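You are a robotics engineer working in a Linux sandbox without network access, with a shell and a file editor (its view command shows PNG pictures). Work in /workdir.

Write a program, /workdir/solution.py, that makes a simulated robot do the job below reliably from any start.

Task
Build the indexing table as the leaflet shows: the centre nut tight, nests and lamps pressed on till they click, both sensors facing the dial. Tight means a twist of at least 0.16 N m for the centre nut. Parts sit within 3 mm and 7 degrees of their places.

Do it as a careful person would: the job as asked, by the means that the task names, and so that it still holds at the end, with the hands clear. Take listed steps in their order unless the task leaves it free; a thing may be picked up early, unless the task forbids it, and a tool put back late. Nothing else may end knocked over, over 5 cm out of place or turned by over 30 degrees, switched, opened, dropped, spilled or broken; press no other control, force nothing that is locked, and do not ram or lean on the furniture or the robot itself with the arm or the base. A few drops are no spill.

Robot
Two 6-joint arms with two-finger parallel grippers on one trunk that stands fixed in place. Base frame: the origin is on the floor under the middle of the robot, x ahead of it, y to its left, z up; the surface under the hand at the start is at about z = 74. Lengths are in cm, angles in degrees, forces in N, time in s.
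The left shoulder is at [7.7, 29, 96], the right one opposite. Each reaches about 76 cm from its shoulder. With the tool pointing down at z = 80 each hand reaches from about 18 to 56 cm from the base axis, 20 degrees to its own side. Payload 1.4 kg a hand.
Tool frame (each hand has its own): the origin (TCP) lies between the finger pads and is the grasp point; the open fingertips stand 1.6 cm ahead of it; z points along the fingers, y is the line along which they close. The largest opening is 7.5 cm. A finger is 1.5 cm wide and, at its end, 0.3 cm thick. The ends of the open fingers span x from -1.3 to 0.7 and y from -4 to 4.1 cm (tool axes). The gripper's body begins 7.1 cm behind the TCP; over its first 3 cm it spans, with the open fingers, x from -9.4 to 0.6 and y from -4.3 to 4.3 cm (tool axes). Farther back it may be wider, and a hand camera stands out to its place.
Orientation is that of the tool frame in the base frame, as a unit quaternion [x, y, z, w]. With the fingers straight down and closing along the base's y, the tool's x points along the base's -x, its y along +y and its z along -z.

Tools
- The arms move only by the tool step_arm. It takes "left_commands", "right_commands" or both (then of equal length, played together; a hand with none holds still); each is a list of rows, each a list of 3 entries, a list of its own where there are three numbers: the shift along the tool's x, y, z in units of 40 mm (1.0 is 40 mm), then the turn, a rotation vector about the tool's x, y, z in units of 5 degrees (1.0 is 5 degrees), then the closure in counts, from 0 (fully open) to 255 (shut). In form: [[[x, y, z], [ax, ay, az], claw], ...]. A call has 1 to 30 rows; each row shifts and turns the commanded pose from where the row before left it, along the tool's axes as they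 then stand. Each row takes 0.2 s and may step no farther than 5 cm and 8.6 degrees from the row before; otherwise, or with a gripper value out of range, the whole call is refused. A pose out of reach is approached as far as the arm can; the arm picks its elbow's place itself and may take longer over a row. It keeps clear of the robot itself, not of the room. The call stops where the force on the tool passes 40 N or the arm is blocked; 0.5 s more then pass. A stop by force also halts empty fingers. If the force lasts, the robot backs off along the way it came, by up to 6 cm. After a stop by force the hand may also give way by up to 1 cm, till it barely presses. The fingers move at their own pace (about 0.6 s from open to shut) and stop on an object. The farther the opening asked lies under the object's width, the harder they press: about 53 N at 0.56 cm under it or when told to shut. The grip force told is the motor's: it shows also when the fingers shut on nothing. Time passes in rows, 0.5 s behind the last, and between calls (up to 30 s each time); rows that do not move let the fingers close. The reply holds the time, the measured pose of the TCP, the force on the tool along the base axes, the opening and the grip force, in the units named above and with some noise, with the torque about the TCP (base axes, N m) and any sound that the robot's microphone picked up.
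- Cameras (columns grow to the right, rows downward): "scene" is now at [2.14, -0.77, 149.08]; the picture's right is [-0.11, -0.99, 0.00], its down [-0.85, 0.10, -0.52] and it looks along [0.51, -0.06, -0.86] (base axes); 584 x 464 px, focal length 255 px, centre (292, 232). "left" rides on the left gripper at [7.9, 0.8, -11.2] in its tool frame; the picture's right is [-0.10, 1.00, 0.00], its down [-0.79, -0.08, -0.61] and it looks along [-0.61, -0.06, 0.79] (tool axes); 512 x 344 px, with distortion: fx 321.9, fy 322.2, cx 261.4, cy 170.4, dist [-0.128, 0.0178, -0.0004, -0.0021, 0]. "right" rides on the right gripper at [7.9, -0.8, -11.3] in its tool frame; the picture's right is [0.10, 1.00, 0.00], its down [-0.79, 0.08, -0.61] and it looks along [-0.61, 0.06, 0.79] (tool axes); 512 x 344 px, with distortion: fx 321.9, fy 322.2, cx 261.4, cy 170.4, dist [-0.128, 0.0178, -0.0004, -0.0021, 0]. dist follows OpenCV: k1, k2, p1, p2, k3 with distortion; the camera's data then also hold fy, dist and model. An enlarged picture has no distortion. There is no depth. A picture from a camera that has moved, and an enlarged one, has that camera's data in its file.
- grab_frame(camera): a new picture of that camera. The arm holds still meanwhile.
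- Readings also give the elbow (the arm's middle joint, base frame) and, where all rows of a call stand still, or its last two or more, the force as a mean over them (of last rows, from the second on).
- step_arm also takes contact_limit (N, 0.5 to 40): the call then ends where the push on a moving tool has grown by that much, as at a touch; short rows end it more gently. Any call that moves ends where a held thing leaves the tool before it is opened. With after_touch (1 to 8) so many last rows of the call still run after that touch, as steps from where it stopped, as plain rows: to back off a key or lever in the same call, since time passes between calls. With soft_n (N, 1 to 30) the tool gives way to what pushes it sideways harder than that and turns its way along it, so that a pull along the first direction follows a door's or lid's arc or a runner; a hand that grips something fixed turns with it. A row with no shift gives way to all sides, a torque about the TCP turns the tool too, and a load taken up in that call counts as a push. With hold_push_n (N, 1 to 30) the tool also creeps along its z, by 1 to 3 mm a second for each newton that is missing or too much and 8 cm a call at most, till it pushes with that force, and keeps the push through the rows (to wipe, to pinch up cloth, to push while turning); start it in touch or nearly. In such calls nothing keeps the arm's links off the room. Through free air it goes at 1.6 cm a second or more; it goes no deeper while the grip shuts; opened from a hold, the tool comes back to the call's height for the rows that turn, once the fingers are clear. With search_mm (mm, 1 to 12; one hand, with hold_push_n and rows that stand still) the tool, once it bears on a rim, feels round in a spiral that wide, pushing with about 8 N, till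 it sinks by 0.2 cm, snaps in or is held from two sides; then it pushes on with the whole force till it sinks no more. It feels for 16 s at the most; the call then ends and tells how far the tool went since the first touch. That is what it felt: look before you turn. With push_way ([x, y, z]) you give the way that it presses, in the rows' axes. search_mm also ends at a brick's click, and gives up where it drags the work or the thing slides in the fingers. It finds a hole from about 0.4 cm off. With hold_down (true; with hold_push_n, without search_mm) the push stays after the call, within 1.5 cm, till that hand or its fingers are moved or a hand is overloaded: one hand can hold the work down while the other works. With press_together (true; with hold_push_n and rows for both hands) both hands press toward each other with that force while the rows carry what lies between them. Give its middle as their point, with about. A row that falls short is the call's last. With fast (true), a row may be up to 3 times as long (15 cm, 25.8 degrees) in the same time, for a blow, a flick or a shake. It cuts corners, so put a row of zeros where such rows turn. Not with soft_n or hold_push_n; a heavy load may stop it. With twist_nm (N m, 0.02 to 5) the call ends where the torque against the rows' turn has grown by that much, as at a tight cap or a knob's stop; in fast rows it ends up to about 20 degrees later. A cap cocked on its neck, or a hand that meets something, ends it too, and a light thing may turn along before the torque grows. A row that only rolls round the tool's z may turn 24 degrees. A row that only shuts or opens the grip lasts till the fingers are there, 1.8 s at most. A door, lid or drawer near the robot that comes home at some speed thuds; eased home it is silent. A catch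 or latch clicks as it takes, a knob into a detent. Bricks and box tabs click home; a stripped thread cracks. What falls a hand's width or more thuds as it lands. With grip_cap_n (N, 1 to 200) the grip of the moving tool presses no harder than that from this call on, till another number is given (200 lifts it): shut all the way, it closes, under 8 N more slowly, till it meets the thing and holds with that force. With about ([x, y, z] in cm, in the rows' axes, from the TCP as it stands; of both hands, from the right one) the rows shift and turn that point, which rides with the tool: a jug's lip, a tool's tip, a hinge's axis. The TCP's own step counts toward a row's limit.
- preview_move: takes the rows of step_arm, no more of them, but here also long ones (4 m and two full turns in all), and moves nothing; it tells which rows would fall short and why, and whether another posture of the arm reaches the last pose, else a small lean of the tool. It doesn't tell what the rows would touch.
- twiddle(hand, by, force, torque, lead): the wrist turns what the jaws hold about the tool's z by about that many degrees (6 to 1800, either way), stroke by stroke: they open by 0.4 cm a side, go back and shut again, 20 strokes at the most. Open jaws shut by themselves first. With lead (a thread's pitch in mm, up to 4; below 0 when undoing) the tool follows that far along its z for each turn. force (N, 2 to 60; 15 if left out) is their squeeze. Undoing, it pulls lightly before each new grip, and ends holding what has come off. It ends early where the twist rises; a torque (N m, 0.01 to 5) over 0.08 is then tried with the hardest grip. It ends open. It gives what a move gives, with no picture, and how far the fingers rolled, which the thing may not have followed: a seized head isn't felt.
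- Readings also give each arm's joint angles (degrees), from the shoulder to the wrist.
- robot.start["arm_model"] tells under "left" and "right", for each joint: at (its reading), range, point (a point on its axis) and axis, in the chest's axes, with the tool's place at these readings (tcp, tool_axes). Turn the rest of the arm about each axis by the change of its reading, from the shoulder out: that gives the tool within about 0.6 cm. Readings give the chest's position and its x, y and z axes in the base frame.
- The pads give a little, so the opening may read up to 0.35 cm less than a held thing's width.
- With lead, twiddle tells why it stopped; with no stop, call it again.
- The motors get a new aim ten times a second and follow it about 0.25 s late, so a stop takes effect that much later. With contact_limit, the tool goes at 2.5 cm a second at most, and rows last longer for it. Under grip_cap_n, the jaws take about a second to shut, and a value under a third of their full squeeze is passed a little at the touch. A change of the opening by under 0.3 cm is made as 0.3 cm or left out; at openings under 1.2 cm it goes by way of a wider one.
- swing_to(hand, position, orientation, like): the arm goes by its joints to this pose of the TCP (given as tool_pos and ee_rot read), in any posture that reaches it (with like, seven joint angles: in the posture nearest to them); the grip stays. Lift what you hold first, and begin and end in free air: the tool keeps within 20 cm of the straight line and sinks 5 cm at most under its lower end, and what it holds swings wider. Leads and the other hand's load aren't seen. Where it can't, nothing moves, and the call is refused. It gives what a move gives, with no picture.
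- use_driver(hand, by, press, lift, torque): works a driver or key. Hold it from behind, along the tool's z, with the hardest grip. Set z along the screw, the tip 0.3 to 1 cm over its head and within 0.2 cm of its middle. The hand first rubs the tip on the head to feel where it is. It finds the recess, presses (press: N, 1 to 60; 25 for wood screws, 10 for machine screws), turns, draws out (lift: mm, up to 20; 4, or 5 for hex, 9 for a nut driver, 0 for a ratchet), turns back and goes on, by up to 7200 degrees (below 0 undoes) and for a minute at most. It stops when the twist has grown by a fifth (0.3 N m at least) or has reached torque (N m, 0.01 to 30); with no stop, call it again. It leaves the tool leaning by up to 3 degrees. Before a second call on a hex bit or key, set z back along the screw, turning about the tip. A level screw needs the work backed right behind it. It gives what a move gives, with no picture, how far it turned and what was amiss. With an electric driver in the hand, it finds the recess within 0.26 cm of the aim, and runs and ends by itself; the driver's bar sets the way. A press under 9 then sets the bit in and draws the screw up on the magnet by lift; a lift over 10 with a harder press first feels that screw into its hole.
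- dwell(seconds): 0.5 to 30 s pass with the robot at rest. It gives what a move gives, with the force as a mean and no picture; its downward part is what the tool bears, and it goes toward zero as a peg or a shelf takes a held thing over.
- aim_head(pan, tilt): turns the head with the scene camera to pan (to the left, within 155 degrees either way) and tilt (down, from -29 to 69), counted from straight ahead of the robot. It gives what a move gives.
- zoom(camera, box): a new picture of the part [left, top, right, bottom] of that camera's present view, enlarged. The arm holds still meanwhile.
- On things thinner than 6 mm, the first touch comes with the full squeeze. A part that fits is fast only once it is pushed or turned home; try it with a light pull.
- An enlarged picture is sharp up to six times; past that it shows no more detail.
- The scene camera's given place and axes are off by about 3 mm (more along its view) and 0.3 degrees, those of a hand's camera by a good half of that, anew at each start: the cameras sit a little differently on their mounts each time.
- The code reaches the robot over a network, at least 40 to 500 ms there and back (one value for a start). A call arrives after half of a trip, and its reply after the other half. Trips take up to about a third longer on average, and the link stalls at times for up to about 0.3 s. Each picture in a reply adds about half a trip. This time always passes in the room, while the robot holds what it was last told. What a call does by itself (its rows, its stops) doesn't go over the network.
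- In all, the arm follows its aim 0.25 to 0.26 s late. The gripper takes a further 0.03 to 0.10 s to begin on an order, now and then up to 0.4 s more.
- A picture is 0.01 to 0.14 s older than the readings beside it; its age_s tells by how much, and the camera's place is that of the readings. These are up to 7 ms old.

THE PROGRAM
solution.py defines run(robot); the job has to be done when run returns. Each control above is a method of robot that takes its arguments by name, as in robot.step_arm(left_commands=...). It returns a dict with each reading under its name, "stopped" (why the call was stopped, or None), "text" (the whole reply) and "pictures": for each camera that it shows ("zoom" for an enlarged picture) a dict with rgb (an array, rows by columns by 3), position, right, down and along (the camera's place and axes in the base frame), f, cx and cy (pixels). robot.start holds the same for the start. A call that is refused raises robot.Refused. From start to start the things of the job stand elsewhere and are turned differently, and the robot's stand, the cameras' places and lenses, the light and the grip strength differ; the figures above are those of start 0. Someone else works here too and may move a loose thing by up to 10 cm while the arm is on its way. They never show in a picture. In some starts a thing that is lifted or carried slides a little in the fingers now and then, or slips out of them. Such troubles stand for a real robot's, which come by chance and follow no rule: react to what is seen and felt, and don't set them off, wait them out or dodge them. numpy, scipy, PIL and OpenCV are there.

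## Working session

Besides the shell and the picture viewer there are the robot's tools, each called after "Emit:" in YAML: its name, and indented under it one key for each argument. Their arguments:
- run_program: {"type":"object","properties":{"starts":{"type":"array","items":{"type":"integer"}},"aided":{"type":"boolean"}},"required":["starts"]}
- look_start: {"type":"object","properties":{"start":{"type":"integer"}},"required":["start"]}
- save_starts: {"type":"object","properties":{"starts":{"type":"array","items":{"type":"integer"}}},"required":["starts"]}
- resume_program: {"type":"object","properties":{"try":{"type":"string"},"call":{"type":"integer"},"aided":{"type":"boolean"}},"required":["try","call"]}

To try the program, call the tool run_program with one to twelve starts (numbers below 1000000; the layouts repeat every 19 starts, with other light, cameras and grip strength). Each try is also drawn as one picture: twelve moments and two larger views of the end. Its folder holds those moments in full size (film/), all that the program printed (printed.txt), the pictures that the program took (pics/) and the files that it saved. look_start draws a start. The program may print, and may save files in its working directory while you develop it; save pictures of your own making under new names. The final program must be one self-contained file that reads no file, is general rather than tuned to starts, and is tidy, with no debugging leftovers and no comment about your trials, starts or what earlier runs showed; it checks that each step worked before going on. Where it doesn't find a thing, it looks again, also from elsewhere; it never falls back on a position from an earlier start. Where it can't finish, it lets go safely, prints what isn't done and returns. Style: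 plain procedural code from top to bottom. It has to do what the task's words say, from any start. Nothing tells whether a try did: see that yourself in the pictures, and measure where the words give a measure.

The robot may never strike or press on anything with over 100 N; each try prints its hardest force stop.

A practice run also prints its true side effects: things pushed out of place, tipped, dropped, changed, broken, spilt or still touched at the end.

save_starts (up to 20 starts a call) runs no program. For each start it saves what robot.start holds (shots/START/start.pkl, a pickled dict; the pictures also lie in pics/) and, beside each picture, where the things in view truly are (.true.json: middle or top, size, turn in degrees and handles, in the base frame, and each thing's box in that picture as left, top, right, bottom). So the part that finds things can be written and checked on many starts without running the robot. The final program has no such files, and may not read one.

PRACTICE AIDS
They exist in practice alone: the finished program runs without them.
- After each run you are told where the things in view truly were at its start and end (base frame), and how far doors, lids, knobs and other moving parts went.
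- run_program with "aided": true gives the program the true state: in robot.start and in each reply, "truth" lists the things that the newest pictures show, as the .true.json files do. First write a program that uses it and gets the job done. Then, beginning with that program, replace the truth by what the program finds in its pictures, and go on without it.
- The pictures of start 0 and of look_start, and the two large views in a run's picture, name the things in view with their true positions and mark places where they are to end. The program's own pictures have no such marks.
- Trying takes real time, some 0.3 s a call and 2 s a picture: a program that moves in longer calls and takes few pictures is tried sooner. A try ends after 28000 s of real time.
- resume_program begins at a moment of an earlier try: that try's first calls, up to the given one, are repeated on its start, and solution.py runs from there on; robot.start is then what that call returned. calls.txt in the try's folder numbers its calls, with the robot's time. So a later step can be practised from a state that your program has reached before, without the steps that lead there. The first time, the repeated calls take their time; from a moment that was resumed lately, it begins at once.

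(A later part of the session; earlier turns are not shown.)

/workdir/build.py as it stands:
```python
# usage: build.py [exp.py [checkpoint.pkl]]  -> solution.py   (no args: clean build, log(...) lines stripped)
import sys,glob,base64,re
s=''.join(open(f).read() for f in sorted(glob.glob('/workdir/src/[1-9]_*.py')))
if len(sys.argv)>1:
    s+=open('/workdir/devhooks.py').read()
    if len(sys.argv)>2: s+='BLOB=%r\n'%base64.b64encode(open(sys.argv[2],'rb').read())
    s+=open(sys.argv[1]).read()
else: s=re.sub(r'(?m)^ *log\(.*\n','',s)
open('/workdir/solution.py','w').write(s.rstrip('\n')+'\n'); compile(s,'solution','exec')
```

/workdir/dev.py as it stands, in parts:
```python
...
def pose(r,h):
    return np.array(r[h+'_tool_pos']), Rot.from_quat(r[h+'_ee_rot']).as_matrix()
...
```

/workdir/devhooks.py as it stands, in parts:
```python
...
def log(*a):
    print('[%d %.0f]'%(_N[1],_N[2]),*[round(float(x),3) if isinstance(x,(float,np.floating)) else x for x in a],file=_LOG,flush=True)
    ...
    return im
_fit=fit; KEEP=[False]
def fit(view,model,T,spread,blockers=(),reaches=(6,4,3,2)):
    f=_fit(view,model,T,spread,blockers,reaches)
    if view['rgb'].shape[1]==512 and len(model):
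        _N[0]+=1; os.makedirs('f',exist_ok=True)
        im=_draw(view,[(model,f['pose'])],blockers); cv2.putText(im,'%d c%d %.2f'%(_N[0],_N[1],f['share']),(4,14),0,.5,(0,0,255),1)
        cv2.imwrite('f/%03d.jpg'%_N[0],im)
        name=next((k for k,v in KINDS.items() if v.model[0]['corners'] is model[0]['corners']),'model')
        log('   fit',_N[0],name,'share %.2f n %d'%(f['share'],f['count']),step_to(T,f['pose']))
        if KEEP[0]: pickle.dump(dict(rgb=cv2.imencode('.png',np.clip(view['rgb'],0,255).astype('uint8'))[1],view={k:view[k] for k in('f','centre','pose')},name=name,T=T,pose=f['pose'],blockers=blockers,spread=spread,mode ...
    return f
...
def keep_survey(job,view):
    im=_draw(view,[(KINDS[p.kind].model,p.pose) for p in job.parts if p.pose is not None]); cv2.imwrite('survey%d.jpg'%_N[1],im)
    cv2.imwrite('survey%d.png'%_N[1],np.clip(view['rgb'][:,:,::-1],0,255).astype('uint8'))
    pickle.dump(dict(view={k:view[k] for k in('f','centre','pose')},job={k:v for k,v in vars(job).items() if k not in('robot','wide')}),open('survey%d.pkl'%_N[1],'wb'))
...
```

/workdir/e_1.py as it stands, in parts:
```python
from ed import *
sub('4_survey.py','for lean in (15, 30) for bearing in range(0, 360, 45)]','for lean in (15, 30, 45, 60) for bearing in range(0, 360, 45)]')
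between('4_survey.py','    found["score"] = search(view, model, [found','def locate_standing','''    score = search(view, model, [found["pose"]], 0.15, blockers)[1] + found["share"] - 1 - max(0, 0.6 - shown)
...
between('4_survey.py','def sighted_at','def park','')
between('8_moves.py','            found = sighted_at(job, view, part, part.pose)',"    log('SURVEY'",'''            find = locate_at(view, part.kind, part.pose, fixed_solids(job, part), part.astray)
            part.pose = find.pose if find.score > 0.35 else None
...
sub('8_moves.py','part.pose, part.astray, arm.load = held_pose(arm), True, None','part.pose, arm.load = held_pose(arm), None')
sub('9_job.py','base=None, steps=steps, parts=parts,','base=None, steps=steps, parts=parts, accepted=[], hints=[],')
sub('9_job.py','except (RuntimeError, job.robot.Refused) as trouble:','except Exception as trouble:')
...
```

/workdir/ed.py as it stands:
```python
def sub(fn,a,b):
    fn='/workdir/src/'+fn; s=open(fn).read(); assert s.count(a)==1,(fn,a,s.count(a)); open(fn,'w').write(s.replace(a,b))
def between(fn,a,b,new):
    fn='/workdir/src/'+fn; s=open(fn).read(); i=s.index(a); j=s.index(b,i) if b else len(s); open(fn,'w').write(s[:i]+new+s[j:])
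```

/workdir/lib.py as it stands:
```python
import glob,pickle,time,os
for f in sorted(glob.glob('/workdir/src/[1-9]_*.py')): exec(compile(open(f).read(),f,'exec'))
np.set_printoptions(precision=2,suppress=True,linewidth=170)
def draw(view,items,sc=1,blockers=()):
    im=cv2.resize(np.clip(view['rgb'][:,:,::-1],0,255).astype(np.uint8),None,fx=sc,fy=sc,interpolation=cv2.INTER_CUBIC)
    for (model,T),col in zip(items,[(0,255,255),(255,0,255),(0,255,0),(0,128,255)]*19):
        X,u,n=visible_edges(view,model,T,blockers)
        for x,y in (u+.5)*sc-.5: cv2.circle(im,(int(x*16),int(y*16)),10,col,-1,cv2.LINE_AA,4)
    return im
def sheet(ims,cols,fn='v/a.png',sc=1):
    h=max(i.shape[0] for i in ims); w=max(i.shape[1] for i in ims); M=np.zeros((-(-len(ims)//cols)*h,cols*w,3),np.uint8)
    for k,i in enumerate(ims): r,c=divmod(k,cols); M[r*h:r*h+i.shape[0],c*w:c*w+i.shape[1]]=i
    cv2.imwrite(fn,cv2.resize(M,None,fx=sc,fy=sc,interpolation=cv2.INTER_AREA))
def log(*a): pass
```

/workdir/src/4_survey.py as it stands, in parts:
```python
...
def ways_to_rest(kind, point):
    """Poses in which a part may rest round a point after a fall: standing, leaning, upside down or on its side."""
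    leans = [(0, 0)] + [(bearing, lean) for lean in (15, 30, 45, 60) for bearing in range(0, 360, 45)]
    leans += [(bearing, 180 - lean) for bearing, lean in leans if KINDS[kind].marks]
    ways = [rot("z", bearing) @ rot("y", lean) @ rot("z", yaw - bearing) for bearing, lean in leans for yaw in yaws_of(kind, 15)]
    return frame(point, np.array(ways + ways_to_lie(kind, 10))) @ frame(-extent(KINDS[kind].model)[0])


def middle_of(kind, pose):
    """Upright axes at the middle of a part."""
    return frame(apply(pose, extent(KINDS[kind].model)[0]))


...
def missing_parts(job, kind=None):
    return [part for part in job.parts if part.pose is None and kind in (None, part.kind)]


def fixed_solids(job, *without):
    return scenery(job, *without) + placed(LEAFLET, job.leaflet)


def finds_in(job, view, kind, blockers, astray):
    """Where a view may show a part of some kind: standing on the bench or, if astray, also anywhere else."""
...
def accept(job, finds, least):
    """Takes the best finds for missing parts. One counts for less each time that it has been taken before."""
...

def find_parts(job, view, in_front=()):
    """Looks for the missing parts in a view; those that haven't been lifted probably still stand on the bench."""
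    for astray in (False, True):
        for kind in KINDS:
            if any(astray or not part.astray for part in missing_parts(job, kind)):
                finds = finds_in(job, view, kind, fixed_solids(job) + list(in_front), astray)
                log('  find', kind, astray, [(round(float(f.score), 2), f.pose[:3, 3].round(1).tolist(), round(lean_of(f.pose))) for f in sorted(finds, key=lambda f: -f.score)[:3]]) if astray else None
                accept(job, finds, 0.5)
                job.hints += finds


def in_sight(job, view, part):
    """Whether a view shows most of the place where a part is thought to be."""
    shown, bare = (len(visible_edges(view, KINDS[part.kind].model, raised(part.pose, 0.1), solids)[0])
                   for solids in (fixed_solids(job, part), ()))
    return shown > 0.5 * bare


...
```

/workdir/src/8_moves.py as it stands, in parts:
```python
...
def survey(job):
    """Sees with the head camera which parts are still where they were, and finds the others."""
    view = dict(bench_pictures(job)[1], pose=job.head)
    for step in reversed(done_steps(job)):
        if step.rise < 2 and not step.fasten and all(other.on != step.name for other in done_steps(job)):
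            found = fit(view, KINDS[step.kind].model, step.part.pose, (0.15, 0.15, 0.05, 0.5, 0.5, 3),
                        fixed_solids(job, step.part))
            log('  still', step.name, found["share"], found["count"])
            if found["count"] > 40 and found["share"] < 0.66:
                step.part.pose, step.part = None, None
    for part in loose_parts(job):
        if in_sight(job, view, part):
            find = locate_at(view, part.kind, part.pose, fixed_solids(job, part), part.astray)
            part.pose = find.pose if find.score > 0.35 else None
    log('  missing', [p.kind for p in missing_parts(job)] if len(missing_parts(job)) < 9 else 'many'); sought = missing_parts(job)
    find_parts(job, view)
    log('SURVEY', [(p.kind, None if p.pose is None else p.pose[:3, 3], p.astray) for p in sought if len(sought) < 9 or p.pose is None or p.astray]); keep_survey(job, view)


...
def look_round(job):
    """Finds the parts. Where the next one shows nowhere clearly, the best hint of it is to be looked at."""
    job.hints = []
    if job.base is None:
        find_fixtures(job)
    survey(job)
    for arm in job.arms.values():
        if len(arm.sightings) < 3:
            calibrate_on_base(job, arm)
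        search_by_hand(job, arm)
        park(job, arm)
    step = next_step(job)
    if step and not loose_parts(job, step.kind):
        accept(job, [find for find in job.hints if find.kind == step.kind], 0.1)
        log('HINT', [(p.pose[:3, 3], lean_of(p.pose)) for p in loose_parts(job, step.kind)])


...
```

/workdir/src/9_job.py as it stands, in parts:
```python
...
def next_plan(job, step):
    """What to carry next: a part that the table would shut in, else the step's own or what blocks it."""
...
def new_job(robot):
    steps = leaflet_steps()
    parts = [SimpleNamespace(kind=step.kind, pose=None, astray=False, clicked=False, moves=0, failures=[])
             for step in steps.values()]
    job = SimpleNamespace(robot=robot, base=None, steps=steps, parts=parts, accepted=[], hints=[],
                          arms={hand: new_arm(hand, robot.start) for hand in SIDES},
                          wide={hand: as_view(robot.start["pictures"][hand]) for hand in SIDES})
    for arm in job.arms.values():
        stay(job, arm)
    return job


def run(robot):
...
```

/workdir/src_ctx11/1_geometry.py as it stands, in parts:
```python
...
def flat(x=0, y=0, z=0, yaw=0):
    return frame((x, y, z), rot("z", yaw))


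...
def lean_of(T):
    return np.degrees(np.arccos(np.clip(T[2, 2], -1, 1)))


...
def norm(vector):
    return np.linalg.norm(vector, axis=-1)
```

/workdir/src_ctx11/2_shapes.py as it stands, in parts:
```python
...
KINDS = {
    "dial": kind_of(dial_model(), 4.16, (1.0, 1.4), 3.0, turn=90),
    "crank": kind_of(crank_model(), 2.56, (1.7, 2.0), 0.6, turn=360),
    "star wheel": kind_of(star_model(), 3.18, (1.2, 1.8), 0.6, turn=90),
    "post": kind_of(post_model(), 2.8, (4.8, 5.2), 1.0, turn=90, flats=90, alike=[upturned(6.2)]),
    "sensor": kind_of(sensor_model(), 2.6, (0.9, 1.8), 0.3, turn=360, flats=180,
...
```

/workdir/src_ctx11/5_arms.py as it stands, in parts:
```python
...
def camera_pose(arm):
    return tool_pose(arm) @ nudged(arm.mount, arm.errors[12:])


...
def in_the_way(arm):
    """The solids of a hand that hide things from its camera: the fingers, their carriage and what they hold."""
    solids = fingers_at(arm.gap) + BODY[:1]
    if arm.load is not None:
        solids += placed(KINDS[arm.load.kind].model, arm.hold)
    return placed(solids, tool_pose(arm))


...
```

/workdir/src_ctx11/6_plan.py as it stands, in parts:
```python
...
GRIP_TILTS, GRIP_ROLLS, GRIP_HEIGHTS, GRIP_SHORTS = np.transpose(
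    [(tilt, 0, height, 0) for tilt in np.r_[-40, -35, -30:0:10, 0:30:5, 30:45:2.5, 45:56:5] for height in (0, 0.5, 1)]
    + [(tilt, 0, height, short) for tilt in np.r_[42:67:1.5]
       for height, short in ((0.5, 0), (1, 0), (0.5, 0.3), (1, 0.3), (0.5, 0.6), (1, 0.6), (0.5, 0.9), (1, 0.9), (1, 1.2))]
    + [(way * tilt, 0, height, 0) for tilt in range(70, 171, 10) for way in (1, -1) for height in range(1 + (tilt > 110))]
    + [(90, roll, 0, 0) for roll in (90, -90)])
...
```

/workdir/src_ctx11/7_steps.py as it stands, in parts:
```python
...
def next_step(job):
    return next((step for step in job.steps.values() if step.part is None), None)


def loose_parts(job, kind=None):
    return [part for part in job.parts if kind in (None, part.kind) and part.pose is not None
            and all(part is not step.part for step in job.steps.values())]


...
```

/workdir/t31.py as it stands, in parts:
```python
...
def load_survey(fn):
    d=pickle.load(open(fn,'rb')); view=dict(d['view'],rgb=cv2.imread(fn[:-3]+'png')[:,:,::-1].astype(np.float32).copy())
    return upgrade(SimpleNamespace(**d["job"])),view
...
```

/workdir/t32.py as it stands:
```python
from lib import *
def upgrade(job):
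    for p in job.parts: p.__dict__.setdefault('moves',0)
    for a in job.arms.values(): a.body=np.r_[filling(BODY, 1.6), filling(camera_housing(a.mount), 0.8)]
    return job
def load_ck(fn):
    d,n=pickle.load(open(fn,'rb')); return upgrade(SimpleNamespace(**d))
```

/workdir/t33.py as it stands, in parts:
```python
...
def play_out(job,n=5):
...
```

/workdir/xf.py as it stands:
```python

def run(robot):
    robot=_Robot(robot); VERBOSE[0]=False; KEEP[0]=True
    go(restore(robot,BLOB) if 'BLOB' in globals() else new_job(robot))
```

```bash
cd /workdir && sed -i "s/^def upgrade(job):/def upgrade(job):\n    job.__dict__.setdefault('accepted',[]); job.__dict__.setdefault('hints',[])/" t32.py && cat > t50.py <<'E'
# replay one look round (head view + following hand views): t50.py run:call ...
from t31 import *
import re
for a in sys.argv[1:]:
    r,c=a.split(':'); calls=sorted(int(re.findall(r'survey(\d+)',f)[0]) for f in glob.glob(f'runs/{r}/survey*.pkl')); calls=[k for k in calls if k>=int(c)]
    job,view=load_survey(f'runs/{r}/survey{c}.pkl'); job.head=view['pose']; job.hints=[]
    L=[]; G=survey.__globals__
    G.update(bench_pictures=lambda job:(None,view),keep_survey=lambda *a:None,log=lambda *a:L.append(' '.join(str(round(float(x),2)) if isinstance(x,(float,np.floating)) else str(x) for x in a)))
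    st=next_step(job)
    for p in loose_parts(job):
        if p.astray or (p.kind==st.kind=='dial'): p.pose=None
    for p in missing_parts(job): p.astray=p.kind==st.kind
    t0=time.time(); survey(job)
    for k in calls[1:]:
        j2,v=load_survey(f'runs/{r}/survey{k}.pkl')
        if v['rgb'].shape[1]>512 or not missing_parts(job,st.kind): break
        arm=min(j2.arms.values(),key=lambda a:norm(camera_pose(a)[:3,3]-v['pose'][:3,3])); find_parts(job,v,in_the_way(arm))
    if not loose_parts(job,st.kind): accept(job,[f for f in job.hints if f.kind==st.kind],0.1); L.append('HINT')
    print(a,st.name,'%.0fs'%(time.time()-t0),'\n  '+'\n  '.join(l[:170] for l in L if 'still' not in l and 'SURVEY' not in l),'\n =>',[(p.kind,middle_of(p.kind,p.pose)[:3,3].round(1).tolist(),round(lean_of(p.pose)),p.astray) for p in loose_parts(job,st.kind)],flush=True)
E
(python3 t50.py 037_start58:280 037_start66:307 > v/o1.txt 2>&1 &) ; python3 t50.py 037_start60:1212 037_start63:1337; sleep 20; cat v/o1.txt
```

```text
037_start60:1212 left post 408s 
    missing ['post']
    find post True [(0.3, [51.0, 22.0, 75.3], 44), (0.27, [49.0, 17.5, 78.1], 90), (0.26, [49.0, 17.5, 78.1], 90)]
    find post True [(0.08, [35.9, -37.3, 74.3], 17), (-0.01, [36.9, -39.0, 74.0], 2), (-0.01, [51.3, -1.1, 79.7], 58)]
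    find post True [(0.36, [51.0, 22.2, 75.3], 44), (0.32, [49.8, 20.5, 76.9], 31), (0.19, [36.1, -33.2, 78.7], 90)]
    find post True [(-0.03, [37.4, -1.5, 77.7], 63), (-0.05, [38.2, 0.5, 76.8], 16), (-0.07, [36.4, 16.6, 77.8], 85)]
    find post True [(0.33, [51.1, 24.0, 74.8], 28), (0.33, [51.1, 24.3, 74.8], 28), (0.29, [49.8, 19.2, 76.3], 92)]
    find post True [(0.46, [32.3, 20.2, 75.7], 92), (0.46, [26.3, 1.5, 75.0], 36), (0.45, [39.0, 15.4, 78.0], 90)]
    find post True [(0.14, [38.5, 4.8, 80.7], 91), (0.04, [43.2, 1.9, 81.7], 34), (0.03, [38.5, 7.3, 80.5], 60)]
    find post True [(0.15, [51.7, 13.5, 77.4], 28), (0.15, [46.5, 12.4, 86.2], 63), (0.13, [51.7, 13.5, 77.4], 27)]
    find post True [(0.21, [60.0, -5.4, 75.2], 39), (0.2, [59.9, -0.6, 75.2], 39), (0.2, [59.9, 0.2, 75.2], 37)]
  HINT 
 => [('post', [34.1, 23.3, 75.5], 92, True)]
Still running in the background as job /tmp/bash_jobs.1000/43abca4efa7e (pid 12670).
```

```bash
cd /workdir && sleep 240; cat v/o1.txt; cat /tmp/bash_jobs.1000/43abca4efa7e/stdout | tail -14
```

```text
037_start58:280 dial 740s 
    missing ['dial']
    find dial True [(-0.01, [25.9, 68.7, 79.3], 45), (-0.03, [25.9, 68.7, 79.3], 45), (-0.03, [25.6, 68.7, 79.3], 45)]
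    find dial True [(-0.06, [65.2, 28.1, 79.3], 47), (-0.11, [65.1, 28.6, 79.3], 46), (-0.12, [43.6, -2.2, 79.7], 33)]
    find dial True [(-0.08, [46.5, 12.1, 81.0], 3), (-0.08, [46.2, 9.5, 82.5], 16), (-0.11, [63.9, 23.2, 79.3], 42)]
    find dial True [(-0.07, [48.5, 11.9, 80.9], 31), (-0.07, [48.4, 11.8, 81.1], 32), (-0.08, [48.6, 11.9, 80.9], 31)]
    find dial True [(0.01, [62.8, 29.1, 79.2], 46), (-0.01, [62.8, 29.5, 79.3], 45), (-0.01, [62.7, 29.0, 79.2], 46)]
    find dial True [(-0.16, [31.6, 30.3, 80.3], 54), (-0.17, [44.8, 7.3, 85.7], 61), (-0.17, [44.8, 7.3, 85.7], 61)]
    find dial True [(0.02, [66.2, 12.1, 77.7], 31), (0.0, [50.2, 1.4, 83.8], 47), (-0.01, [50.8, 1.9, 83.2], 47)]
    find dial True [(0.13, [63.0, 12.4, 77.6], 28), (0.13, [63.0, 12.1, 77.7], 28), (0.12, [62.5, 12.6, 77.8], 28)]
    find dial True [(-0.05, [52.9, -2.3, 83.0], 58), (-0.05, [52.0, -3.7, 84.4], 58), (-0.06, [52.2, -3.4, 84.0], 58)]
  HINT 
 => [('dial', [63.5, 12.4, 78.6], 28, True)]
037_start66:307 dial 82s 
    missing ['dial', 'green lamp']
    find dial True [(1.09, [36.2, -0.6, 77.6], 21), (1.09, [36.2, -0.6, 77.6], 21), (1.09, [36.3, -0.6, 77.6], 21)]
    find green lamp True [(0.42, [49.8, -23.1, 75.2], 43), (0.28, [50.6, -23.0, 74.9], 32), (0.26, [50.4, -23.2, 75.2], 43)] 
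 => [('dial', [35.8, -0.6, 78.7], 21, True)]
    find post True [(0.21, [60.0, -5.4, 75.2], 39), (0.2, [59.9, -0.6, 75.2], 39), (0.2, [59.9, 0.2, 75.2], 37)]
  HINT 
 => [('post', [34.1, 23.3, 75.5], 92, True)]
037_start63:1337 left post 308s 
    missing ['post', 'green lamp']
    find post True [(0.42, [46.3, 2.1, 76.6], 2), (0.09, [60.9, 6.1, 77.1], 45), (0.05, [61.4, 6.1, 76.6], 45)]
    find green lamp True [(0.83, [60.8, -16.1, 75.8], 90), (0.79, [60.8, -16.1, 75.8], 90), (0.78, [60.7, -16.1, 75.8], 90)]
    find post True [(0.41, [45.8, 2.2, 76.6], 2), (0.4, [27.8, -1.5, 75.5], 56), (0.39, [31.9, -16.9, 78.1], 90)]
    find post True [(0.43, [46.2, 1.8, 76.6], 2), (0.3, [47.2, -32.7, 77.2], 61), (0.17, [47.0, -32.9, 76.8], 61)]
    find post True [(0.33, [46.2, 1.9, 76.6], 0), (0.24, [71.5, 2.6, 75.4], 61), (0.21, [71.7, -12.7, 75.5], 62)]
    find post True [(0.3, [60.1, 0.2, 74.9], 32), (0.25, [60.0, 0.3, 75.0], 31), (0.22, [60.2, 0.1, 74.8], 32)]
    find post True [(0.37, [59.3, -2.9, 81.3], 60), (0.36, [46.3, 1.4, 76.6], 1), (0.16, [58.1, -0.8, 80.7], 61)]
    find post True [(0.76, [46.3, 1.9, 76.6], 2), (0.47, [47.2, 4.5, 74.0], 0), (0.42, [35.1, 45.4, 75.5], 61)] 
 => [('post', [46.2, 1.9, 80.2], 2, True)]
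```

```bash
cd /workdir && cat > e_2.py <<'E'
from ed import *
between('4_survey.py','def find_parts','def in_sight','''def find_parts(job, view, in_front=()):
    """Looks for the missing parts in a view and gives all finds. A part that hasn't been lifted probably stands."""
    finds = []
    for astray in (False, True):
        for kind in KINDS:
            if any(astray or not part.astray for part in missing_parts(job, kind)):
                finds += finds_in(job, view, kind, fixed_solids(job) + list(in_front), astray)
                log('  find', kind, astray, [(round(float(f.score), 2), f.pose[:3, 3].round(1).tolist(), round(lean_of(f.pose))) for f in sorted(finds, key=lambda f: -f.score) if f.kind == kind][:3]) if astray else None
                accept(job, finds, 0.5)
    return finds


''')
sub('4_survey.py','for bearing, lean in leans if KINDS[kind].marks]','for bearing, lean in leans if len(KINDS[kind].alike) == 1]')
sub('8_moves.py','''    find_parts(job, view)
    log('SURVEY', [(p.kind, None if p.pose is None else p.pose[:3, 3], p.astray) for p in sought if len(sought) < 9 or p.pose is None or p.astray]); keep_survey(job, view)
''','''    finds = find_parts(job, view)
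    log('SURVEY', [(p.kind, None if p.pose is None else p.pose[:3, 3], p.astray) for p in sought if len(sought) < 9 or p.pose is None or p.astray]); keep_survey(job, view)
    return finds
''')
sub('8_moves.py','which parts are still where they were, and finds the others."""','which parts are still where they were, and gives its finds of the others."""')
sub('8_moves.py','''    job.hints = []
''','')
sub('8_moves.py','''    survey(job)
    for arm''','''    hints = survey(job)
    for arm''')
sub('8_moves.py','for find in job.hints if','for find in hints if')
sub('9_job.py','accepted=[], hints=[],','accepted=[],')
E
python3 e_2.py && sed -i 's/t0=time.time(); survey(job)/t0=time.time(); job.hints=survey(job)/; s/for k in calls\[1:\]:/for k in calls[1:] if os.environ.get("H") else []:/' t50.py && python3 -c "
import cProfile,sys,pstats
sys.argv=['t50.py','037_start60:1212']
cProfile.run(open('t50.py').read(),'v/p.prof')
pstats.Stats('v/p.prof').sort_stats('cumtime').print_stats(18)" | cut -c1-170 | grep -v '^$' | head -40
```

```text
037_start60:1212 left post 84s 
    missing ['post']
    find post True [(0.42, [48.1, 20.3, 79.9], 136), (0.41, [48.1, 20.3, 79.9], 136), (0.39, [48.0, 19.9, 79.9], 136)]
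  HINT 
 => [('post', [49.7, 22.2, 77.3], 136, True)]
Fri Dec 25 14:34:06 2026    v/p.prof
         42540007 function calls (42456362 primitive calls) in 84.909 seconds
   Ordered by: cumulative time
   List reduced from 2673 to 18 due to restriction <18>
   ncalls  tottime  percall  cumtime  percall filename:lineno(function)
    543/1    0.009    0.000   84.913   84.913 {built-in method builtins.exec}
        1    0.001    0.001   83.700   83.700 /workdir/src/8_moves.py:19(survey)
        1    0.001    0.001   82.541   82.541 /workdir/src/4_survey.py:171(find_parts)
        1    0.001    0.001   82.464   82.464 /workdir/src/4_survey.py:142(finds_in)
       32    0.030    0.001   81.752    2.555 /workdir/src/4_survey.py:115(locate_astray)
      706    0.502    0.001   68.878    0.098 /workdir/src/3_vision.py:266(ranked)
    14592    5.348    0.000   49.445    0.003 /workdir/src/3_vision.py:223(match)
      337    0.010    0.000   35.989    0.107 /workdir/src/4_survey.py:95(locate)
    16287    0.881    0.000   35.810    0.002 /workdir/src/3_vision.py:101(visible_edges)
      674    0.005    0.000   22.332    0.033 /workdir/src/3_vision.py:281(search)
    16624    1.100    0.000   18.978    0.001 /workdir/src/3_vision.py:73(model_edges)
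      342    0.388    0.001   13.296    0.039 /workdir/src/3_vision.py:133(fit)
    32574    7.828    0.000   13.124    0.000 /workdir/src/3_vision.py:85(hidden)
      331    0.008    0.000   12.983    0.039 /workdir/src/3_vision.py:161(fit_about)
    16005    0.417    0.000   11.607    0.001 /workdir/src/3_vision.py:212(silhouette)
      706    2.371    0.003    9.152    0.013 /workdir/src/3_vision.py:177(cropped)
  1078252    8.180    0.000    8.180    0.000 {method 'reduce' of 'numpy.ufunc' objects}
   522400    0.482    0.000    8.069    0.000 /workdir/src/1_geometry.py:61(inv)
```

```bash
cd /workdir && cat t33.py && cat > t51.py <<'E'
exec(open('t50.py').read())
from t33 import play_out
print(play_out(job,st) if False else '')
for i in range(4):
    plan=next_plan(job,st); p=plan.part
    print(p.kind,plan.arm.hand,round(plan.cost,1),GRIP_TILTS[plan.choice[1]],None if plan.spot is None else (plan.spot[:3,3],round(lean_of(plan.spot))))
    if plan.spot is None: break
    p.pose=plan.spot@flat(yaw=0); p.moves+=1; p.astray=lean_of(p.pose)>20
E
python3 t51.py 037_start60:1212 | tail -6
```

```text
from t32 import *
from t31 import load_survey
def show(pl):
    if not np.isfinite(pl.cost): return 'inf'
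    return f'{pl.part.kind} {pl.arm.hand} tilt {GRIP_TILTS[pl.choice[1]]} h {GRIP_HEIGHTS[pl.choice[1]]} short {GRIP_SHORTS[pl.choice[1]]} cost {pl.cost:.1f} -> '+('seat' if pl.spot is None else f'{pl.spot[:3,3]} axis {pl.spot[:3,2]}')
def play_out(job,n=5):
    st=next_step(job)
    for _ in range(n):
        t0=time.time()
        try: pl=next_plan(job,st)
        except RuntimeError as e: print('  FAIL',e); return
        print('  %.0fs'%(time.time()-t0),show(pl)); pl.part.moves+=1
        if pl.spot is None: return
        else: pl.part.pose=pl.spot; pl.part.astray=lean_of(pl.spot)>40
if __name__=='__main__':
    for fn in ('032_start2/ck_far_post','032_start16/ck_tall_bush','032_start35/ck_tall_bush','032_start16/ck_nest_for_red'):
        print(fn); play_out(load_ck(f'runs/{fn}.pkl'))
    for fn in ('032_start19/survey817','032_start25/survey761'):
        job,view=load_survey(f'runs/{fn}.pkl'); print(fn)
        for p in job.parts: p.moves=0
        find_parts(job,view,True); play_out(job)
  HINT 
 => [('post', [49.7, 22.2, 77.3], 136, True)]

post left 16.4 -110.0 (array([48.55, 32.55, 75.4 ]), 90)
post left 6.8 -40.0 (array([46., 30., 74.]), 0)
post left 0.0 0.0 None
```

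```bash
cd /workdir && python3 - <<'E'
s=open('devhooks.py').read()
s=s.replace("if view['rgb'].shape[1]==512 and len(model):","if view['rgb'].shape[1]==512 and len(model) and not QUIET[0]:")
s=s.replace("_fit=fit; KEEP=[False]","_fit=fit; KEEP=[False]; QUIET=[False]\n_find_parts=find_parts\ndef find_parts(*a):\n    QUIET[0]=True\n    try: return _find_parts(*a)\n    finally: QUIET[0]=False")
open('devhooks.py','w').write(s)
E
python3 build.py xf.py
```

```text
(no output)
```

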